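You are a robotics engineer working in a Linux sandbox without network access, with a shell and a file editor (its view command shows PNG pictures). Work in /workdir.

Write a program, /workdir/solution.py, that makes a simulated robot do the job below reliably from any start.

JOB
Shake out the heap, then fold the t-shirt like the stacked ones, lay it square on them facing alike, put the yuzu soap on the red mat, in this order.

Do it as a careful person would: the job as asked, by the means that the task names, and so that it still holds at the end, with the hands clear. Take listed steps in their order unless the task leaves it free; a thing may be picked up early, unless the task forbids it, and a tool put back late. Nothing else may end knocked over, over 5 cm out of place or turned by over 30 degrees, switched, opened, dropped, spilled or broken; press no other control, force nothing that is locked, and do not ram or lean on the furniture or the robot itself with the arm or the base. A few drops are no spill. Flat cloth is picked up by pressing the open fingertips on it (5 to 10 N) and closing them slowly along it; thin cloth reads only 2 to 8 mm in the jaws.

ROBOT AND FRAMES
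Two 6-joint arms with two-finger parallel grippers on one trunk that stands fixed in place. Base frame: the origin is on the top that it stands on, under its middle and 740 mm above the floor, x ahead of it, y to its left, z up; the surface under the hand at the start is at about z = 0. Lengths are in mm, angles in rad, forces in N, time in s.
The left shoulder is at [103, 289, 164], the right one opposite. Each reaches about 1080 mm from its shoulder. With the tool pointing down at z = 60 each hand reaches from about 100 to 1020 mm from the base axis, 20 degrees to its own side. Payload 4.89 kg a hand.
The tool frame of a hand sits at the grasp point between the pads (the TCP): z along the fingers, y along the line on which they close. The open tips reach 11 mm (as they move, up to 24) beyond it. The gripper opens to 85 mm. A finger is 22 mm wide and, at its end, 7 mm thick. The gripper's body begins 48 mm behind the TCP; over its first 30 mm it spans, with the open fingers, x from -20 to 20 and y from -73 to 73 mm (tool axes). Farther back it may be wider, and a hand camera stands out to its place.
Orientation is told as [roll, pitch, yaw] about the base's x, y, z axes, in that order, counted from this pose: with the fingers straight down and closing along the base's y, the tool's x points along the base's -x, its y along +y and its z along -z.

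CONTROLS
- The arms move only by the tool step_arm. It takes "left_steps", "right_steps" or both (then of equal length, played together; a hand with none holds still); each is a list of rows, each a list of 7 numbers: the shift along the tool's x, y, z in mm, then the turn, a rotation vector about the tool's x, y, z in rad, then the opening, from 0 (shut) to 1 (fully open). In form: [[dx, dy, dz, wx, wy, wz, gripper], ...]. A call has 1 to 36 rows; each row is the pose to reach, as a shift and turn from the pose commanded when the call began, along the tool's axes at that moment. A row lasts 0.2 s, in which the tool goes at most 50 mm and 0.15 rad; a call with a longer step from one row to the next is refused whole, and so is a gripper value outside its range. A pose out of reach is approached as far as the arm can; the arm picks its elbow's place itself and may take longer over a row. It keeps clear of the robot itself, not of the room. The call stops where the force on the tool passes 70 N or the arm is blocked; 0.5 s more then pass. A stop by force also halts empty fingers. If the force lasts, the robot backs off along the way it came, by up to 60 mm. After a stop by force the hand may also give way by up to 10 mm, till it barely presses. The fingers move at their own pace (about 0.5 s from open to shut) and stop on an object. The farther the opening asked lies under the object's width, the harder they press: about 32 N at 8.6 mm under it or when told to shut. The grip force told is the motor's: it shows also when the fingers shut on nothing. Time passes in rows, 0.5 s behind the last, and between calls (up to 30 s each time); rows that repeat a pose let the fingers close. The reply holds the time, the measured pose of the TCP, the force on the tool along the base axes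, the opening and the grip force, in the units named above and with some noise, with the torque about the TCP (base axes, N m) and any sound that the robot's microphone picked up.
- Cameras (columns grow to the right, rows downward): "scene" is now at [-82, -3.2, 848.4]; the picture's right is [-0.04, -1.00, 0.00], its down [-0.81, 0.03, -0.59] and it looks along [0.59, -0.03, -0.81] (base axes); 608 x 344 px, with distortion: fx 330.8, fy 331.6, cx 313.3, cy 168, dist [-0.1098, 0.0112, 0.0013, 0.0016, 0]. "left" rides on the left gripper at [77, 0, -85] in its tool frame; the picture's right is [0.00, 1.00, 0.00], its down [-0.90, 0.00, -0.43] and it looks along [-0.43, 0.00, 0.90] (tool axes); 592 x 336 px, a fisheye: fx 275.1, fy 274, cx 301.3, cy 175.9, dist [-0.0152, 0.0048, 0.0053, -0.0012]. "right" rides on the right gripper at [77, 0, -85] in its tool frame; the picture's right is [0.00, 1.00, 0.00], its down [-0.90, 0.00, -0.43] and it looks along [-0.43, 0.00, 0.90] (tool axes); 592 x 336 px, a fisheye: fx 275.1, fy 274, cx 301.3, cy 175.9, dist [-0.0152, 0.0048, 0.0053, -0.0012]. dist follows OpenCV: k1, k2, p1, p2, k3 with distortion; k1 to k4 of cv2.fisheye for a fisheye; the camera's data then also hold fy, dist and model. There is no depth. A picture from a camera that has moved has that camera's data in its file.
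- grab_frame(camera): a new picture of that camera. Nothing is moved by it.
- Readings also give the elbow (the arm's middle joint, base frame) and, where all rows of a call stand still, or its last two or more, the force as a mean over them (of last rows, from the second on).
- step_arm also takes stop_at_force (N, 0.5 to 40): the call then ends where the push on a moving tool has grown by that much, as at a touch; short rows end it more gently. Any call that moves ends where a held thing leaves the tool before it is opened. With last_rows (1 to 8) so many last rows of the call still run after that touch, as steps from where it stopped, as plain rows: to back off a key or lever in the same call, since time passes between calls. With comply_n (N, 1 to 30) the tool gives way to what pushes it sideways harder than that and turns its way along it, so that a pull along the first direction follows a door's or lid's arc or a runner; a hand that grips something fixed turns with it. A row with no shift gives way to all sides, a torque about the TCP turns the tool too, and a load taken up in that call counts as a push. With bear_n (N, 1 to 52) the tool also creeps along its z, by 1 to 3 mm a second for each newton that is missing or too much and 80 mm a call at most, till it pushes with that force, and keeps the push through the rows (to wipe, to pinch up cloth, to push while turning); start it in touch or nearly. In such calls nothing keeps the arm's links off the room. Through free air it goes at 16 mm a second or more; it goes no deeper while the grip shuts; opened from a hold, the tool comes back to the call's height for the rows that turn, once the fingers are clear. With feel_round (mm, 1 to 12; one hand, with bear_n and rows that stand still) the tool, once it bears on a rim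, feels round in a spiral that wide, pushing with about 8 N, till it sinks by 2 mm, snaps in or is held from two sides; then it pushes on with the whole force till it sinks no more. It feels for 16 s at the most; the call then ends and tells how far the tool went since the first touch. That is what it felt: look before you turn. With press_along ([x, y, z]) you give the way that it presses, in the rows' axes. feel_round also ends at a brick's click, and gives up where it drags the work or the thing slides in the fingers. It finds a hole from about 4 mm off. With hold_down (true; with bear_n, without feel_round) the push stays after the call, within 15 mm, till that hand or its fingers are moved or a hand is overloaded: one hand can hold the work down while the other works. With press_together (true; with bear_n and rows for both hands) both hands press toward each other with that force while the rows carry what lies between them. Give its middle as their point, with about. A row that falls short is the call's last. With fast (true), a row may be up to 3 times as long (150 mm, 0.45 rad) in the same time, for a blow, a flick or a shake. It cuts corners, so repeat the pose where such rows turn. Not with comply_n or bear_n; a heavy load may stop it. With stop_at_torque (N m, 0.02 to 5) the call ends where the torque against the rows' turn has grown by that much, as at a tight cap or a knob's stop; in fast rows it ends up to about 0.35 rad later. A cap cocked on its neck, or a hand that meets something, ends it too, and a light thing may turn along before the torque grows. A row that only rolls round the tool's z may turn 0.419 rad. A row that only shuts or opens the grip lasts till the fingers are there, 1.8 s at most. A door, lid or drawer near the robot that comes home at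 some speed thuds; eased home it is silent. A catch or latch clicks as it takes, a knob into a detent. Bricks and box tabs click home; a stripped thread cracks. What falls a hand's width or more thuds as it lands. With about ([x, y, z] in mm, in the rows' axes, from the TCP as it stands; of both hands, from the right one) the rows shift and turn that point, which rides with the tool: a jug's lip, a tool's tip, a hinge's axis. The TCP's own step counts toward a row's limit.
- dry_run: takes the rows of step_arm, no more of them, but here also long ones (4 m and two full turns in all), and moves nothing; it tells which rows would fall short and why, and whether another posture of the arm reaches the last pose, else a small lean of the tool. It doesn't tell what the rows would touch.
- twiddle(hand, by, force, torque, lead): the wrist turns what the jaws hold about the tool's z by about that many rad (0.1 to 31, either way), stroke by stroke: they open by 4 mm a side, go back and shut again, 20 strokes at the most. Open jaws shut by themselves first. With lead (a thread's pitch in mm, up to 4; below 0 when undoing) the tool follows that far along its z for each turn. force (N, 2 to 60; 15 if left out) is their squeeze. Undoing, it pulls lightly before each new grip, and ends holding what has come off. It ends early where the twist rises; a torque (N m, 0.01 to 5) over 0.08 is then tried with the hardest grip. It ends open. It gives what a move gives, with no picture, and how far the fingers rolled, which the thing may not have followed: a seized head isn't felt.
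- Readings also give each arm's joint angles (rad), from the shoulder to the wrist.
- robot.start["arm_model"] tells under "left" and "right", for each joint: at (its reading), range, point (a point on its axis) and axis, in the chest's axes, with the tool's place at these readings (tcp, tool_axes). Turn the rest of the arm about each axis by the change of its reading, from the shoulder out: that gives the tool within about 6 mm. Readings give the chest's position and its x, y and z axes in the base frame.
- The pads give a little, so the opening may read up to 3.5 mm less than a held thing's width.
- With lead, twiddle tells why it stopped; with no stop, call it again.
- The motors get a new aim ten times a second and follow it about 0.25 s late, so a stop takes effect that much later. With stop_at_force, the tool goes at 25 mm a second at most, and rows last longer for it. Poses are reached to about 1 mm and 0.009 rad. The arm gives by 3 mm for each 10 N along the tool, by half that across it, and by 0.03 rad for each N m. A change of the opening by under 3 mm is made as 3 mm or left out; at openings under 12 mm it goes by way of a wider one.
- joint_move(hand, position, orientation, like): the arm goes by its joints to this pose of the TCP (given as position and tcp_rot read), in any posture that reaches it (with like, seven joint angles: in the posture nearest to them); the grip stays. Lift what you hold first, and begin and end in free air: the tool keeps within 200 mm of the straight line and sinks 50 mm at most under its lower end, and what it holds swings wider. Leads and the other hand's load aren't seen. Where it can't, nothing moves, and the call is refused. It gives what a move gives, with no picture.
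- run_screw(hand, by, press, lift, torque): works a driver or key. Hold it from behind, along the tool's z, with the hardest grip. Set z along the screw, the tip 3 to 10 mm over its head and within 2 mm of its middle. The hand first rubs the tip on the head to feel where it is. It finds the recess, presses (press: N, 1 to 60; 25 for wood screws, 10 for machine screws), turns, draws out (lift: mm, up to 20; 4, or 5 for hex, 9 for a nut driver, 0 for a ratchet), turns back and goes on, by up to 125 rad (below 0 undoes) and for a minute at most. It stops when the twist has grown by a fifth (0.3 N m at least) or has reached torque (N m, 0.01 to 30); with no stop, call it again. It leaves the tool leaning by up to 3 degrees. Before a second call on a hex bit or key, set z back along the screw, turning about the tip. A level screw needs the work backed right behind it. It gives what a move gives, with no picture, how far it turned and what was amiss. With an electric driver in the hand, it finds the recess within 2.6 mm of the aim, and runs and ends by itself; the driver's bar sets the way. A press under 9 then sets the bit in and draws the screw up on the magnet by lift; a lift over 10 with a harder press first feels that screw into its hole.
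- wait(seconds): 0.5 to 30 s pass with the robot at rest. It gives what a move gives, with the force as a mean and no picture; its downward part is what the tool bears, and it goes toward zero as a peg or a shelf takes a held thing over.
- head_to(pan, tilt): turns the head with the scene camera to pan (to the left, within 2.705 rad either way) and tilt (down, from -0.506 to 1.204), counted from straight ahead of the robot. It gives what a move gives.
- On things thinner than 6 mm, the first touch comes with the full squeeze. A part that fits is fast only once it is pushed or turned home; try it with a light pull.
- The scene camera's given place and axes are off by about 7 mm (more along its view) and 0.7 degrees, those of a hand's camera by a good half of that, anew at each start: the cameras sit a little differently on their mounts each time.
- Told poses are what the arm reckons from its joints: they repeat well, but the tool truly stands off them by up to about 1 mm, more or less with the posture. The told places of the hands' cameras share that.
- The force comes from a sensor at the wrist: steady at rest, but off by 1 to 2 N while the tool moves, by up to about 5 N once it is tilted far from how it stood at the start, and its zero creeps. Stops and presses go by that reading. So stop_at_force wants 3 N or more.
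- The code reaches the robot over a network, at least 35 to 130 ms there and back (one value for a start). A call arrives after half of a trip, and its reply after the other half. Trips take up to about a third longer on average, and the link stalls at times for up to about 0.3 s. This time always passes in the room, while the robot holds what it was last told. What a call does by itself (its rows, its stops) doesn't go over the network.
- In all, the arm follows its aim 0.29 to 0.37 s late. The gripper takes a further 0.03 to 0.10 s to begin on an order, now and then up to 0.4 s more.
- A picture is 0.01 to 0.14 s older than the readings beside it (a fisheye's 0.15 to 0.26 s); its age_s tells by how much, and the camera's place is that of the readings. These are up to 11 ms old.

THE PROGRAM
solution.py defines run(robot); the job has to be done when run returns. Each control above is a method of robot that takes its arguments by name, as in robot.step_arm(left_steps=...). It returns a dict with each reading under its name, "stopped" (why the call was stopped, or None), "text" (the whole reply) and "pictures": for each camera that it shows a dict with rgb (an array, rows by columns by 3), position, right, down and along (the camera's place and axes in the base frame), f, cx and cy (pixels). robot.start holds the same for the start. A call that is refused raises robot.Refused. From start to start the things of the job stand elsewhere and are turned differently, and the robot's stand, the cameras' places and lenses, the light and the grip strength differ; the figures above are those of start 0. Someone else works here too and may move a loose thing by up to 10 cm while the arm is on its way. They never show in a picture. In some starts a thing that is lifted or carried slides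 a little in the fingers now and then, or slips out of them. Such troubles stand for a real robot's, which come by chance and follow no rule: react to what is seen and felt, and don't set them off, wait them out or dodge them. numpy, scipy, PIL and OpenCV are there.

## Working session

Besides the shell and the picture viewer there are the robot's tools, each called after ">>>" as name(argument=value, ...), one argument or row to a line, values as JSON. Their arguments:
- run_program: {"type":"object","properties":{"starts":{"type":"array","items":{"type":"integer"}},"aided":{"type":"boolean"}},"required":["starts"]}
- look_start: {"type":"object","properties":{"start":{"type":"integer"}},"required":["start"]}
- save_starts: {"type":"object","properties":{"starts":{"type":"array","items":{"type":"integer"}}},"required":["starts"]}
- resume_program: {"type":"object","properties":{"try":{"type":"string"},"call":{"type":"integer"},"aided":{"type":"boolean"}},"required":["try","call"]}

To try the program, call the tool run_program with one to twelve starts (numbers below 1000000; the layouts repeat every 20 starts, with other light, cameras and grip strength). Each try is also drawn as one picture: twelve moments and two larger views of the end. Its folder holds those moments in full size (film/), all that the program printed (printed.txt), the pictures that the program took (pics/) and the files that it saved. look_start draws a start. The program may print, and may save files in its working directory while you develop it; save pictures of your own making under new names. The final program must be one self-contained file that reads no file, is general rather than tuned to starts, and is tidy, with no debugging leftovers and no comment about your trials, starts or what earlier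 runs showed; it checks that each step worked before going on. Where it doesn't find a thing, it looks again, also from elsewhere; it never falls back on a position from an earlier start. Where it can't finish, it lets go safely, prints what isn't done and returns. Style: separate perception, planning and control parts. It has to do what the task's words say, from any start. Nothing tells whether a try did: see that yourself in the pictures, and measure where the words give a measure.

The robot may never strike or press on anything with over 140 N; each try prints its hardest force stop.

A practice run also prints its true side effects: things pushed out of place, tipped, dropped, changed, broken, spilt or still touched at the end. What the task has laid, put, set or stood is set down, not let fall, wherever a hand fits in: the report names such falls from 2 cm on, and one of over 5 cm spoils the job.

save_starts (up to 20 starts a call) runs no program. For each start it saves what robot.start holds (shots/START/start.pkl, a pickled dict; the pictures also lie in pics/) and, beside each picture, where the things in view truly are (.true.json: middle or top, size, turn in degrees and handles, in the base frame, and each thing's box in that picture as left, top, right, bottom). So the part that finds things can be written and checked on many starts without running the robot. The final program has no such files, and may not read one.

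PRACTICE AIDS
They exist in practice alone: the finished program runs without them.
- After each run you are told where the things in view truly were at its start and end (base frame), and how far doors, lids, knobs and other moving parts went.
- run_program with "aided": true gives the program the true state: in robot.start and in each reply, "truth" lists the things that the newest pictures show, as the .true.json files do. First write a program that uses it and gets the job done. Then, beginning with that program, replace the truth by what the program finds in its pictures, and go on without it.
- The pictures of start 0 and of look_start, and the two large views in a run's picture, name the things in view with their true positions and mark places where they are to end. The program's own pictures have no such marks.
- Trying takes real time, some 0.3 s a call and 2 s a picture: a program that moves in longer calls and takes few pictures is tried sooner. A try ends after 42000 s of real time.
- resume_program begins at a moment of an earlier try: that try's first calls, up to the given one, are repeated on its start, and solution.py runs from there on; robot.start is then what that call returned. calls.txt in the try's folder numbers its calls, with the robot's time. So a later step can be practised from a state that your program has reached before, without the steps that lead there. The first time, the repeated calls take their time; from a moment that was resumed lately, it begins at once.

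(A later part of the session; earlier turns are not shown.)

```bash
cd /workdir/dev; wc -l src/*; cat build.sh
```

```text
  152 src/a_base.py
  230 src/b_see.py
  237 src/c_plan.py
  180 src/d_control.py
  389 src/e_job.py
   79 src/x_dev.py
 1267 total
# build.sh final | build.sh dev 'dict(...)'
cd /workdir
python3 - "$@" <<'P'
import pickle,sys
t=''.join(open('dev/src/'+f+'.py').read() for f in 'a_base b_see c_plan d_control e_job'.split())
if sys.argv[1]=='dev':
    S={};import os
    for i in sorted(map(int,os.listdir('shots'))):
        s=pickle.load(open(f'shots/{i}/start.pkl','rb'));S[i]=s['left_position']+s['right_position']
    t+=open('dev/src/x_dev.py').read().replace('%STARTS%',str(S)).replace('%SETTINGS%',sys.argv[2])
open('solution.py','w').write(t)
P
```

```bash
cd /workdir/dev; cat src/a_base.py src/c_plan.py
```

```text
"""Shakes out a heaped t-shirt, folds it like the stacked ones, lays it on them and puts the soap on the mat.

The parts are geometry, perception (pictures to measures), planning (measures to hand paths),
control (hand paths to robot calls) and the job, which strings them together and checks each step.
Lengths are in mm, angles in rad, and places in the base frame.
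"""
from collections import namedtuple

import cv2
import numpy as np
from scipy import ndimage
from scipy.spatial.transform import Rotation

LEFT, RIGHT = HANDS = ("left", "right")
OTHER = {LEFT: RIGHT, RIGHT: LEFT}
SIDE = {LEFT: 1.0, RIGHT: -1.0}


class Failed(Exception):
    """A step did not work; the message says what was seen or felt."""


# ---------------------------------------------------------------- geometry

def vec(*values):
    return np.array(values, float)


def norm(v):
    return np.linalg.norm(v, axis=-1)


def unit(v):
    return np.asarray(v, float) / max(norm(v), 1e-9)


def heading(angle):
    return vec(np.cos(angle), np.sin(angle))


def angle_of(v):
    return float(np.arctan2(v[1], v[0]))


def left_of(v):
    return vec(-v[1], v[0])


def wrap(angle, period=2 * np.pi):
    return (angle + period / 2) % period - period / 2


def at(xy, z):
    return vec(xy[0], xy[1], z)


AHEAD, LEFTWARD = vec(1, 0), vec(0, 1)
FULL_OPENING, FINGER_WIDTH, FINGER_THICKNESS, PAD_LENGTH = 85.0, 22.0, 7.0, 37.0


def tip_reach(opening):
    """How far the fingertips reach beyond the TCP at this opening."""
    return np.sqrt(57.15 ** 2 - (opening / 2 - 5) ** 2) - 33.0


class Box(namedtuple("Box", "centre axis length width")):
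    """A rectangle on the table; its length runs along the unit vector axis."""

    @classmethod
    def around(cls, points):
        """The smallest rectangle around the points, with the longer side as its length."""
        a, b, c, _ = cv2.boxPoints(cv2.minAreaRect(points.astype(np.float32))).astype(float)
        short, long = sorted((b - a, c - b), key=norm)
        return cls((a + c) / 2, unit(long), norm(long), norm(short))

    def point(self, along=0.0, across=0.0):
        return self.centre + along * self.axis + across * left_of(self.axis)

    def local(self, points):
        """Points as (along, across) from the centre."""
        return (points - self.centre) @ np.stack([self.axis, left_of(self.axis)], -1)

    def corners(self, margin=0.0):
        return np.array([self.point(i * (self.length / 2 + margin), j * (self.width / 2 + margin))
                         for i, j in ((1, 1), (-1, 1), (-1, -1), (1, -1))])


class Grid:
    """Square cells on the table; the array axes are the base's x and y."""

    def __init__(self, low, high, cell):
        self.low, self.cell = np.asarray(low, float), cell
        axes = [np.arange(a, b, cell) for a, b in zip(self.low, high)]
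        self.points = np.stack(np.meshgrid(*axes, indexing="ij"), -1)
        self.shape = self.points.shape[:2]

    def lifted(self, z):
        return np.dstack([self.points, np.full(self.shape, float(z))])

    def sample(self, image, points):
        index = (np.asarray(points, float) - self.low) / self.cell
        values = ndimage.map_coordinates(image.astype(np.float32), index.reshape(-1, 2).T, order=1, mode="nearest")
        return values.reshape(index.shape[:-1])

    def fill(self, polygon):
        mask = np.zeros(self.shape, np.uint8)
        index = (np.asarray(polygon) - self.low)[:, ::-1] / self.cell
        cv2.fillPoly(mask, [np.round(index * 8).astype(np.int32)], 1, shift=3)
        return mask > 0

    def hull(self, mask):
        return self.fill(cv2.convexHull(self.points[mask].astype(np.float32))[:, 0])

    def outline(self, mask):
        """The outer edge of a region, as points in their order."""
        found, _ = cv2.findContours(mask.astype(np.uint8), cv2.RETR_EXTERNAL, cv2.CHAIN_APPROX_NONE)
        return max(found, key=len)[:, 0, ::-1] * self.cell + self.low

    def area(self, mask):
        return float(mask.sum()) * self.cell ** 2

    def regions(self, mask, least):
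        """The connected parts of a mask that cover at least so many square mm, largest first."""
        labels, count = ndimage.label(mask)
        areas = np.bincount(labels.ravel(), minlength=count + 1)[1:] * self.cell ** 2
        return [labels == i + 1 for i in np.argsort(-areas) if areas[i] >= least]


def camera_axes(picture):
    return np.array([picture["right"], picture["down"], picture["along"]], float)


def project(picture, points):
    """Pixels at which base-frame points show in a picture; far outside it where they can't."""
    x, y, z = np.moveaxis((np.asarray(points, float) - picture["position"]) @ camera_axes(picture).T, -1, 0)
    k = picture["dist"]
    if picture["model"] == "fisheye":
        radius = np.hypot(x, y) + 1e-9
        slant = np.arctan2(radius, z)
        scale = slant * np.polyval([k[3], k[2], k[1], k[0], 1.0], slant ** 2) / radius
        u, v, inside = x * scale, y * scale, slant < 1.0
    else:
        x, y = x / np.maximum(z, 1e-3), y / np.maximum(z, 1e-3)
        r2 = x * x + y * y
        scale = np.polyval([k[4], k[1], k[0], 1.0], r2)
        u = x * scale + 2 * k[2] * x * y + k[3] * (r2 + 2 * x * x)
        v = y * scale + 2 * k[3] * x * y + k[2] * (r2 + 2 * y * y)
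        inside = r2 < 2.6
    pixels = np.stack([picture["cx"] + picture["f"] * u, picture["cy"] + picture["fy"] * v], -1)
    return np.where(inside[..., None], pixels, -1000.0)


# ---------------------------------------------------------------- planning

Goal = namedtuple("Goal", "tip yaw lean opening", defaults=(None,) * 4)
Goal.__doc__ = """A hand's pose. tip lies between the fingertips, as high as the lower one. At yaw 0 the jaws close
along y. lean is the way and the angle by which the tips are swung out. What is None stays as it is."""
Leg = namedtuple("Leg", "goals pace rows", defaults=(45.0, 1))
Leg.__doc__ = """A straight way to a goal for each hand named, at pace mm a row and in at least so many rows."""
Pinch = namedtuple("Pinch", "anchor outward sideways inset")
Pinch.__doc__ = """One finger presses on the anchor, inset from the cloth's edge; the other sweeps in from outward.
At a corner, sideways points to its second edge."""

CREEP, SLOW, STEADY, BRISK, QUICK = 12.0, 25.0, 45.0, 70.0, 110.0
UPRIGHT = vec(0, 0)
INSET, DEEP_INSET = 27.0, 38.0    # a deep pinch catches layers whose edges aren't quite even
RISE, HEM_INSET = 0.7, 38.0
SWEEP = 18.0    # the outer finger starts this far outside the edge
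SPRING_BACK = 12.0    # an edge that is let go falls this much short
HOVER_Z, PILE_Z = 90.0, 46.0
SCOOPING_LEAN, HANGING_LEAN, LAYING_LEAN = 0.3, 0.3, 0.45
PRESS, PRESS_GIVE = 7.0, 2.0    # the force with which a finger pins cloth, and how far the arm gives under it

OUT_OF_VIEW = {LEFT: Goal(vec(400, 340, 400), 0.0, UPRIGHT, 30.0), RIGHT: Goal(vec(400, -130, 400), 0.0, UPRIGHT, 30.0)}
ASIDE = {LEFT: Goal(vec(380, 610, 280), 0.0, UPRIGHT), RIGHT: Goal(vec(380, -330, 280), 0.0, UPRIGHT)}
HANGING_PLACE = vec(430, 110)
SOAP_REST = Box(vec(160, -170), heading(1.1), 100.0, 100.0)


def rest(rows=2):
    return Leg({}, rows=rows)


def closing_yaw(hand, way):
    """The yaw at which the jaws close along a way, with the hand's camera turned from the other hand."""
    middle = -SIDE[hand] * np.pi / 4
    return middle + wrap(angle_of(way) - np.pi / 2 - middle, np.pi)


def tip_pinch(points, direction):
    end, outward = tip_of(points, direction)
    return Pinch(end - 31 * outward, outward, None, 31.0)


def pinch_near(shirt, place):
    """A pinch at the sharpest end of the outline around a place."""
    distances = norm(shirt.outline - place)
    tip = most_jutting(shirt.outline[distances < distances.min() + 35], shirt.points, 50)
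    near = shirt.points[norm(shirt.points - tip) < 55]
    return tip_pinch(near, unit(tip - near.mean(0)))


def middle_pinch(points):
    return Pinch(points[norm(points - points.mean(0)).argmin()], LEFTWARD, None, INSET)


def lie_free(corners, clearance):
    """Whether both hands can take two corners at once without catching the shirt's other layer."""
    return (abs(corners[0].place[1] - corners[1].place[1]) > 220
            and all(corner.clearance > clearance or corner.from_crease < 60 for corner in corners))


def corner_pinch(points, outward, sideways, inset=INSET, aim=None):
    """A pinch across the edge toward outward, at its corner toward sideways."""
    corner = points[np.argmax(points @ (outward + sideways if aim is None else aim))]
    guess = Pinch(corner - inset * (outward + 0.6 * sideways), outward, sideways, inset)
    return refit(guess, points) or guess


def end_pinches(points, outward, inset=INSET, left_way=LEFTWARD):
    """A pinch for each hand at the corners of the cloth's end toward outward."""
    return share_out([corner_pinch(points, outward, way * left_of(outward), inset) for way in (1, -1)], left_way)


def side_pinches(points, axis, outward):
    """The pinches on one side of a flat shirt: at the corner of the hem and at the sleeve."""
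    return corner_pinch(points, outward, -axis), corner_pinch(points, outward, axis, aim=outward + 0.55 * axis)


def drawn_out(anchor, neck, axis, outward):
    """Where a pinch at a sleeve would lie if the sleeve had no pleat."""
    back = min((neck - anchor) @ axis, 105)
    return neck - back * axis + max((anchor - neck) @ outward, 80 + 1.5 * back) * outward


def refit(pinch, points):
    """The pinch where these points of the cloth put it; None if they show no such edge near it."""
    near = points[norm(points - pinch.anchor) < 75]
    if len(near) < 100:
        return None
    if pinch.sideways is None:
        fitted = tip_pinch(near, pinch.outward)
        return fitted if (fitted.anchor - pinch.anchor) @ pinch.outward < 36 else None
    anchor = pinch.anchor
    for way, gap in 2 * ((pinch.sideways, 0.6 * pinch.inset), (pinch.outward, pinch.inset)):
        reach = np.median(extent(near, anchor - 30 * way, way)) - 30
        anchor = anchor + way * (reach - gap if np.isfinite(reach) else 0)
    return pinch._replace(anchor=anchor) if norm(anchor - pinch.anchor) < 40 else None


def share_out(pinches, left_way=LEFTWARD):
    """Two pinches by hand: the left one takes that which lies farther along left_way."""
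    return dict(zip(HANDS, sorted(pinches, key=lambda pinch: -pinch.anchor @ left_way)))


def over_pinches(pinches, z, open_by=1.0):
    openings = {hand: open_by * (pinch.inset + SWEEP) for hand, pinch in pinches.items()}
    return {hand: Goal(at(pinch.anchor + pinch.outward * (openings[hand] / 2 + 1), z), closing_yaw(hand, pinch.outward),
                       UPRIGHT, openings[hand]) for hand, pinch in pinches.items()}


def closing_legs(pinches, depths, most_leans):
    """The jaws close while the finger on the anchor stays in its place, on cloth of that depth.

    The hand leans to keep the other finger down on the table, where it gathers the lowest layer too.
    """
    def scooping(hand, goal):
        slope = (depths[hand] - 0.7) / max(goal.opening, depths[hand] + FINGER_THICKNESS + 2)
        lean = max(min(slope, most_leans[hand]), 0.0)
        z = depths[hand] - PRESS_GIVE - (goal.opening + FINGER_THICKNESS) * np.sin(lean)
        return goal._replace(tip=at(goal.tip, z), lean=-lean * pinches[hand].outward)

    return [Leg({hand: scooping(hand, goal) for hand, goal in over_pinches(pinches, 0, open_by).items()})
            for open_by in (1, *np.linspace(1, 0, 8))]


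def shifted(goals, by, opening=None):
    return {hand: Goal(goal.tip + by, opening=opening) for hand, goal in goals.items()}


def shaking_legs(goals):
    return [Leg(shifted(goals, vec(swing, 0, -0.7 * abs(swing))), QUICK) for swing in (50, -50, 50, 0)]


def trailing_legs(hand, holds, z):
    """One hand lifts the shirt, shakes it and, from height z, draws it out on the table; the other lets go."""
    other, side = OTHER[hand], SIDE[hand]
    top = {hand: Goal(vec(430, 100 - 240 * side, 690), 0.0, vec(0, -1.1 * side))}
    end = vec(430, 420, 120) if hand == LEFT else vec(430, -160, 170)
    return [Leg({hand: Goal(at(holds, 120)), other: Goal(opening=40.0)}, BRISK, 2),
            Leg({hand: Goal(at((holds + top[hand].tip[:2]) / 2, 400), 0.0, vec(0, -0.6 * side)), other: ASIDE[other]}, BRISK),
            Leg(top, BRISK), *shaking_legs(top), Leg({hand: Goal(at(top[hand].tip, z))}, BRISK),
            Leg({hand: Goal(end, lean=vec(0, -0.5 * side)), other: OUT_OF_VIEW[other]}, 60.0), rest(1)]


def facing_of(goals):
    """The angle of the way that two hands face when they stand side by side."""
    return angle_of(left_of(goals[RIGHT].tip - goals[LEFT].tip))


class Span(namedtuple("Span", "width twists")):
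    """Both hands on one edge: how far apart they are, and each one's yaw against the way that they face."""

    @classmethod
    def of(cls, goals):
        return cls(norm((goals[LEFT].tip - goals[RIGHT].tip)[:2]), {hand: goals[hand].yaw - facing_of(goals) for hand in HANDS})

    def goals(self, middle, z, forward=AHEAD, lean=0.0):
        """The hands side by side, their tips swung back by lean."""
        return {hand: Goal(at(middle + SIDE[hand] * self.width / 2 * left_of(forward), z),
                           angle_of(forward) + self.twists[hand], -lean * forward) for hand in HANDS}


def roomy_place(room, wish, forward, needs):
    """The place near a wish from which each point (along, across, margin) has its margin of free table around it."""
    along, across, margins = np.transpose(needs)
    places = Grid(wish - 100, wish + 101, 5.0).points.reshape(-1, 2)
    points = places[:, None] + along[:, None] * forward + across[:, None] * left_of(forward)
    lack = np.maximum(margins - TABLE.sample(room, points), 0).sum(1)
    return places[np.argmin(norm(places - wish) + 5 * lack)]


def laying_legs(span, length, end, forward, floor=0.0, drag=30.0):
    """A cloth that hangs by length is laid forward, and dragged a little so that it ends taut."""
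    return [Leg(span.goals(end - (length + drag) * forward, floor + length + 12, forward, HANGING_LEAN), 55.0), rest(3),
            Leg(span.goals(end - 0.6 * drag * forward, floor + 22, forward, LAYING_LEAN), 40.0),
            Leg(span._replace(width=span.width - 4).goals(end, floor + 11, forward, LAYING_LEAN), CREEP)]


def turning_legs(span, length):
    """A hanging cloth is turned by a quarter and laid toward the right, so that the held edge can be taken anew."""
    start, end = vec(440, 220), vec(440, 0)
    return [Leg(span.goals((HANGING_PLACE + start) / 2, length + 15, heading(np.pi / 4)), BRISK),
            Leg(span.goals(start, length - 40, LEFTWARD), BRISK), Leg(span.goals(start, 240, LEFTWARD, -0.2), BRISK),
            Leg(span.goals(end + 20 * LEFTWARD, 22, LEFTWARD, -LAYING_LEAN)),
            Leg(span._replace(width=span.width - 4).goals(end, 11, LEFTWARD, -LAYING_LEAN), CREEP)]


def leaving_legs(goals, forward, inset):
    """The jaws open and draw off forward, so that the edge slides from them and falls flat."""
    def drawn_off(by, rise, lean):
        return {hand: Goal(goal.tip + at(by * forward, rise), lean=-lean * forward) for hand, goal in goals.items()}

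    return [Leg(shifted(goals, at(10 * forward, 0), 30.0), rows=2),
            Leg(drawn_off(inset + SWEEP, 14, HANGING_LEAN), 18.0), Leg(drawn_off(inset + 8, 110, 0), BRISK)]


def folding_legs(goals, places, line, inward, z):
    """Each hand swings inward and comes down, at height z, on the mirror image of its place in a fold line."""
    radii = {hand: (line - place) @ inward for hand, place in places.items()}
    steps = 8 if max(radii.values()) < 160 else 12

    def swung(hand, share):
        start, end = goals[hand].tip, at(places[hand] + 2 * radii[hand] * inward, z)
        rise = vec(0, 0, (0.78 if steps == 8 else RISE) * radii[hand] * np.sin(np.pi * share))
        return Goal(start + (end - start) * (1 - np.cos(np.pi * share)) / 2 + rise, lean=-inward * LAYING_LEAN * share)

    return [Leg({hand: swung(hand, share) for hand in HANDS}) for share in np.arange(1, steps + 1) / steps]


def stacking_legs(goals, axis, stack, forward):
    """A folded shirt is drawn up by its collar end without dragging the other end, carried over and laid on the stack."""
    span, length = Span.of(goals), stack.length - DEEP_INSET - SPRING_BACK
    end = stack.point(stack.length / 2 - DEEP_INSET + 5)
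    lifting = [Leg(shifted(goals, length * at(-axis * share, share ** 0.8)), 35.0) for share in (0.1, 0.4, 0.7, 1.0)]
    return [*lifting, Leg(shifted(goals, at(-axis * length, length + 75))),
            Leg(span.goals(end - length * forward, length + 80, forward, HANGING_LEAN)),
            *laying_legs(span, length, end, forward, PILE_Z, 15.0)]


def way_round_heap(points):
    """Places on the near side of the heap."""
    near, left = max(points[:, 0].min() - 50, 190), max(points[:, 1].max() + 50, 300)
    return [vec(420, left), vec(near + 60, left - 40), vec(near, left - 140), vec(near, 0)]


def way_round_stack(stack, mat):
    """Places on the near side of the stack."""
    before = -stack.length / 2 - 45
    return [stack.point(before, stack.width / 2), stack.point(before, stack.local(mat.centre)[1] + 30)]


def carrying_legs(hand, foot, start, way, target, z):
    """A low carry along that part of a way which still lies ahead; it ends squared to the target."""
    ahead = [place for place in way if norm(place - target.centre) < norm(start - target.centre)]
    return [Leg({hand: Goal(at(start, z))}), *(Leg({hand: Goal(at(place, z), angle_of(place - foot[:2]))}) for place in ahead),
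            Leg({hand: Goal(at(target.centre, z), closing_yaw(hand, left_of(target.axis)))})]
```

```bash
cd /workdir/dev; cat src/d_control.py src/x_dev.py
```

```text
# ----------------------------------------------------------------- control

TCP_TO_WRIST, LINK_RADIUS, FINGER_RADIUS = 242.0, 68.0, 15.0
NEAREST, FARTHEST, ARM_LENGTH, ARM_OFFSET, WRIST_OFFSET = 262.0, 905.0, 785.0, 127.0, 100.0
YAW_RANGE = 2.95
ROW_SHIFT, ROW_TURN, FAST_FACTOR, MOST_ROWS = 49.0, 0.145, 3.0, 36


def tool_axes(yaw=0.0, lean=UPRIGHT):
    upright = Rotation.from_euler("z", yaw).as_matrix() @ np.diag([-1.0, 1.0, -1.0])
    return Rotation.from_rotvec([lean[1], -lean[0], 0.0]).as_matrix() @ upright


def tcp_pose(goal):
    axes = tool_axes(goal.yaw, goal.lean)
    drop = abs(axes[2, 0]) * FINGER_WIDTH / 2 + abs(axes[2, 1]) * (goal.opening / 2 + FINGER_THICKNESS)
    return goal.tip + vec(0, 0, drop) - tip_reach(goal.opening) * axes[:, 2], axes


def within_reach(goal, foot, side):
    """The goal with the least change of lean and yaw that lets the arm on this foot get there."""
    def wrists(leans):
        angles = norm(leans)[:, None]
        along = np.hstack([leans * np.sinc(angles / np.pi), -np.cos(angles)])
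        return goal.tip - (TCP_TO_WRIST + tip_reach(goal.opening)) * along - foot

    def excess(leans):
        wrist = wrists(leans)
        farthest = np.hypot(WRIST_OFFSET + np.sqrt(np.maximum(ARM_LENGTH ** 2 - wrist[:, 2] ** 2, 0)), ARM_OFFSET)
        radius = norm(wrist[:, :2])
        return radius - np.clip(radius, NEAREST, np.minimum(farthest, FARTHEST))

    helpful = unit(goal.tip[:2] - foot[:2]) * np.sign(excess(goal.lean[None])[0])
    leans = goal.lean * np.linspace(1, 0 if goal.lean @ helpful < 0 else 1, 40)[:, None]
    pitch = heading(goal.yaw)    # leaning this way keeps both fingertips level
    way = unit(0.8 * pitch * (pitch @ helpful) + 0.2 * helpful)
    leans = np.vstack([leans, leans[-1] + way * np.linspace(0, 0.9, 90)[:, None]])
    lean = leans[np.argmin(abs(excess(leans)))]
    wrist = wrists(lean[None])[0, :2]
    swing = angle_of(wrist) + side * np.arcsin(min(ARM_OFFSET / norm(wrist), 1))
    return goal._replace(lean=lean, yaw=np.clip(goal.yaw, swing - YAW_RANGE, swing + YAW_RANGE))


class Arms:
    """Moves both hands along legs and keeps the newest readings."""

    def __init__(self, robot):
        self.robot = robot
        self.reading = robot.start
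        self.feet = {hand: self._joints(hand)[0] for hand in HANDS}
        self.sent = {hand: self.pose(hand) for hand in HANDS}
        self.aim = {}
        for hand, (position, axes) in self.sent.items():
            opening = min(self.opening(hand), FULL_OPENING)
            self.aim[hand] = Goal(position + tip_reach(opening) * axes[:, 2], angle_of(-axes[:2, 0]), UPRIGHT, opening)

    def time(self):
        return self.reading["time_s"]

    def opening(self, hand):
        return float(self.reading[hand + "_gripper_width"])

    def holds(self, hand):
        """Whether the jaws are told to shut and have something between them."""
        return self.aim[hand].opening < 1 and self.opening(hand) > 0.6

    def pose(self, hand):
        """The TCP's measured position and the tool's axes."""
        turn = Rotation.from_euler("xyz", self.reading[hand + "_tcp_rot"]).as_matrix()
        return vec(*self.reading[hand + "_position"]), turn @ tool_axes()

    def tip_height(self, hand):
        return self.aim[hand].tip[2] + (self.pose(hand)[0] - tcp_pose(self.reachable(hand, self.aim[hand]))[0])[2]

    def reachable(self, hand, goal):
        return within_reach(goal, self.feet[hand], SIDE[hand])

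    def arm_links(self, hand):
        """An arm from its foot to the TCP, as round links."""
        foot, shoulder, _, elbow, wrist, knuckle, _ = self._joints(hand)
        inward, (position, axes) = shoulder - foot, self.pose(hand)
        chain = [at(foot, 0), foot, foot + 1.15 * inward, shoulder, elbow + inward, elbow, wrist, knuckle,
                 position - TCP_TO_WRIST * axes[:, 2], position]
        return [(start, end, LINK_RADIUS) for start, end in zip(chain, chain[1:])]

    def finger_links(self, hand):
        (position, axes), half, reach = self.pose(hand), self.opening(hand) / 2, tip_reach(self.opening(hand))
        return [(position + axes @ vec(0, side * (half + 5), reach - 6), position + axes @ vec(0, side * (half + 16), reach - 50),
                 FINGER_RADIUS) for side in (1, -1)]

    def picture(self, camera):
        return self.robot.grab_frame(camera=camera)["pictures"][camera]

    def turn_head(self, pan, tilt):
        if norm(vec(pan, tilt) - self.reading["head pan, tilt"]) > 0.03:
            self.reading = self.robot.head_to(pan=pan, tilt=tilt)

    def move(self, *legs, **options):
        """Follows the legs. Tells whether a touch that was asked for ended them; any other stop is a failure."""
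        fast = max(leg.pace for leg in legs) > STEADY
        path = self._path(legs, FAST_FACTOR if fast else 1.0)
        if fast:
            options["fast"] = True
        for indices in np.array_split(np.arange(len(path)), -(-len(path) // MOST_ROWS)):
            rows = path[indices[0]:indices[-1] + 1]
            self.reading = self.robot.step_arm(**self._steps(rows), **options)
            stopped = self.reading["stopped"]
            missed = max([self._update_aim(hand, rows, "bear_n" in options) for hand in rows[0]])
            if stopped and "stop_at_force" in options and "as was asked" in stopped:
                return True
            if stopped or missed > 25:
                raise Failed(stopped or "a hand did not get where it was sent")
        return False

    def _joints(self, hand):
        """A point on each joint's axis, from the foot to the wrist."""
        model = self.robot.start["arm_model"][hand]
        turn, shift = np.eye(3), vec(*self.reading["chest position"])
        points = []
        for point, axis, zero, now in zip(model["point"], model["axis"], model["at"], self.reading[hand + "_joint angles"]):
            points.append(turn @ point + shift)
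            step = Rotation.from_rotvec(turn @ axis * (now - zero)).as_matrix()
            turn, shift = step @ turn, step @ (shift - points[-1]) + points[-1]
        return points

    def _row(self, hand, start, end, share):
        goal = Goal(*(a + share * (b - a) for a, b in zip(start, end)))
        return goal, tcp_pose(self.reachable(hand, goal))

    def _path(self, legs, factor):
        """For each row, the goal and the TCP's pose of each hand that the legs name."""
        hands = [hand for hand in HANDS if any(hand in leg.goals for leg in legs)] or HANDS
        path = [{hand: (self.aim[hand], self.sent[hand]) for hand in hands}]
        for leg in legs:
            start = {hand: path[-1][hand][0] for hand in hands}
            end = {hand: Goal(*(old if new is None else new for old, new in zip(goal, leg.goals.get(hand, Goal()))))
                   for hand, goal in start.items()}
            need = max(max(norm(end[h].tip - start[h].tip),
                           330 * np.hypot(end[h].yaw - start[h].yaw, norm(end[h].lean - start[h].lean))) for h in hands)
            count = max(leg.rows, int(np.ceil(need / leg.pace)))
            for share in np.arange(1, count + 1) / count:
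                path += self._bridge(path[-1], {h: self._row(h, start[h], end[h], share) for h in hands}, factor)
        return path[1:]

    @staticmethod
    def _bridge(before, after, factor):
        """The row after, led in by as many rows as the limits on a row's step ask for."""
        steps = {hand: (position - before[hand][1][0], Rotation.from_matrix(before[hand][1][1].T @ axes).as_rotvec())
                 for hand, (_, (position, axes)) in after.items()}
        need = max(max(norm(shift) / ROW_SHIFT, norm(turn) / ROW_TURN) for shift, turn in steps.values())
        count = int(need / factor) + 1
        return [{hand: (after[hand][0], (before[hand][1][0] + share * shift,
                                         before[hand][1][1] @ Rotation.from_rotvec(share * turn).as_matrix()))
                 for hand, (shift, turn) in steps.items()} for share in np.arange(1, count + 1) / count]

    def _steps(self, rows):
        steps = {}
        for hand in rows[0]:
            origin, frame = self.sent[hand]
            steps[hand + "_steps"] = [
                [*(frame.T @ (position - origin)).tolist(), *Rotation.from_matrix(frame.T @ axes).as_rotvec().tolist(),
                 float(np.clip(goal.opening / FULL_OPENING, 0, 1))] for goal, (position, axes) in (row[hand] for row in rows)]
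        return steps

    def _update_aim(self, hand, rows, crept):
        """Notes where the hand now stands commanded, and tells by how much it missed its last row."""
        measured = self.pose(hand)
        goal, pose = rows[-1][hand]
        missed = norm(measured[0] - pose[0])
        if self.reading["stopped"]:
            goal, pose = min((row[hand] for row in rows), key=lambda row: norm(measured[0] - row[1][0]))
        cut_short = self.reading["stopped"] or missed > 25 or "short by" in self.reading["text"]
        at_ease = (len(rows) > 1 and norm(pose[0] - rows[-2][hand][1][0]) < 0.5
                   and norm(vec(*self.reading[hand + "_ft_force"])) < 3)
        if cut_short or crept:
            goal = goal._replace(tip=goal.tip + measured[0] - pose[0])
        self.aim[hand], self.sent[hand] = goal, measured if cut_short or crept or at_ease else pose
        return missed




import pickle, time, sys, traceback
STARTS=%STARTS%
_run=run
def run(robot):
    G=globals(); t0=time.time(); f=open('log.txt','w'); S={'n':0,'T':{},'job':None}
    p=vec(*robot.start['left_position'],*robot.start['right_position']); idx=min(STARTS,key=lambda k:norm(p-STARTS[k]))
    np.set_printoptions(precision=2,suppress=True,linewidth=250)
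    def log(*a): print(*a,file=f,flush=True)
    def where():
        fr=sys._getframe(); names=[]
        while fr:
            if isinstance(fr.f_locals.get('self'),Job) and fr.f_code.co_name not in('<lambda>','<dictcomp>','fold_and_stack'): names.append(fr.f_code.co_name); S['job']=fr.f_locals['self']
            fr=fr.f_back
        return '.'.join(names[::-1])
    def truth(r):
        for t in r.get('truth') or []:
            k=t['name']
            if k.startswith('folded'): k+=str(int(t.get('centre',t.get('top',[0,0,0]))[2]//12))
            S['T'][k]=t
    class Proxy:
        start=robot.start; Refused=robot.Refused; head_to=staticmethod(robot.head_to)
        def step_arm(s,**k):
            r=robot.step_arm(**k)
            log(f"  t={r['time_s']} real={time.time()-t0:.0f} {where()}",*[f"{h[0]}:{np.round(r[h+'_position'])} F{np.round(r[h+'_ft_force'])} w{r[h+'_gripper_width']}" for h in HANDS],str(r['stopped'] or '')[:110],*[l[:200] for l in r['text'].split('\n') if 'sound' in l or 'short by' in l])
            return r
        def grab_frame(s,camera,tag=''):
            r=robot.grab_frame(camera=camera); truth(r); S['n']+=1; w=where(); A=S['job'].arms; name=f"d{S['n']:03d}_{w}{tag}_{camera}"; E=getattr(S['job'],'eyes',None); pic=dict(r['pictures'][camera]); err=np.zeros(3)
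            if E: err=E.scene_error if camera=='scene' else E.errors[camera]@camera_axes(pic); pic['position']=pic['position']+err
            pickle.dump(dict(pic=pic,err=err,stack=S['job'].stack and tuple(S['job'].stack) if E else None,truth=dict(S['T']),reading={k:v for k,v in A.reading.items() if k not in('pictures','text')},links2=A.arm_links(LEFT)+A.arm_links(RIGHT) if camera=='scene' else A.finger_links(camera)),open(name+'.pkl','wb'))
            t=S['T'].get('blue t-shirt'); log('PIC',name,*([t.get('lies_open'),t.get('own_corners'),t.get('neck')] if t and camera=='scene' else []))
            return r
    P=Proxy(); truth(robot.start)
    def show(v):
        if isinstance(v,np.ndarray): return str(v) if v.size<5 else '..'
        if isinstance(v,(tuple,list)): return '('+' '.join(map(show,v))+')'
        if isinstance(v,dict): return '{'+' '.join(k[0]+':'+show(x) for k,x in v.items())+'}'
        return f'{v:.2f}' if isinstance(v,float) else str(v)
    def watch(owner,name,before=None,after=None,tell=True):
        g=G[name] if owner is None else getattr(owner,name)
        def w(*a,**k):
            if before: before()
            r=g(*a,**k)
            if tell: log('=',name,show(r))
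            if after: after()
            return r
        G.__setitem__(name,w) if owner is None else setattr(owner,name,w)
    pics=lambda tag,*cams:lambda:[P.grab_frame(c,tag) for c in cams]
    late=lambda fn:lambda:fn() if any(k in where() for k in('fold','put_on','hem')) else None
    for n in('find_mat','find_soap','find_stack','find_tray','measure_body','find_neck','fit_lay','camera_error','find_flat_body','pinch_near','roomy_place','end_pinches','side_pinches'): watch(None,n)
    g=refit
    def refit2(pinch,points):
        r=g(pinch,points)
        if sys._getframe(1).f_code.co_name!='corner_pinch': log('= refit',show(pinch.anchor),'->',r and show(r.anchor-pinch.anchor))
        return r
    G['refit']=refit2
    watch(Job,'hang',after=pics('+hang','scene')); watch(Eyes,'hanging_print'); watch(Arms,'tip_height')
    watch(Job,'pinch',after=late(pics('+held',*HANDS)),tell=False)
    watch(None,'leaving_legs',before=late(pics('+down','scene',*HANDS)),tell=False)
    mv=Arms.move
    def move(self,*legs,**k):
        if self.time()>G.get('HARD_LIMIT',1e9) and 'soap' not in where() and 'withdraw' not in where() and not any(k in where() for k in('fold_','put_on','check','take_back')): raise robot.Refused('dev time limit')
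        if len(legs)==10 and where()=='put_on_stack' and G.get('PEEK',1):
            mv(self,*legs[:8]); pics('+up','scene',*HANDS)(); legs=legs[8:]
        return mv(self,*legs,**k)
    Arms.move=move
    def pat():
        J=S['job'];s=J.stack
        J.arms.move(*[Leg({RIGHT:Goal(at(s.point(a,c),PILE_Z+z),angle_of(s.axis),UPRIGHT,75.)},STEADY,2) for a,c in((-95,45),(-95,-45),(-30,-45),(-30,45),(40,45),(40,-45)) for z in(55,11,11,55)])
        J.look_at_stack(62)
    if G.get('PAT',1): watch(Job,'check_pile',after=pat,tell=False)
    watch(Job,'put_down',after=pics('+put','scene'),tell=False)
    watch(Job,'withdraw',after=pics('+end','scene',RIGHT),tell=False)
    Failed.__init__=lambda s,m:log('FAILED',where(),m)
    G.update(%SETTINGS%); log('idx',idx,%SETTINGS%)
    try: _run(P)
    except Exception: log(traceback.format_exc()); print(traceback.format_exc()[-600:])
    log('TRUTH',S['T'])
```

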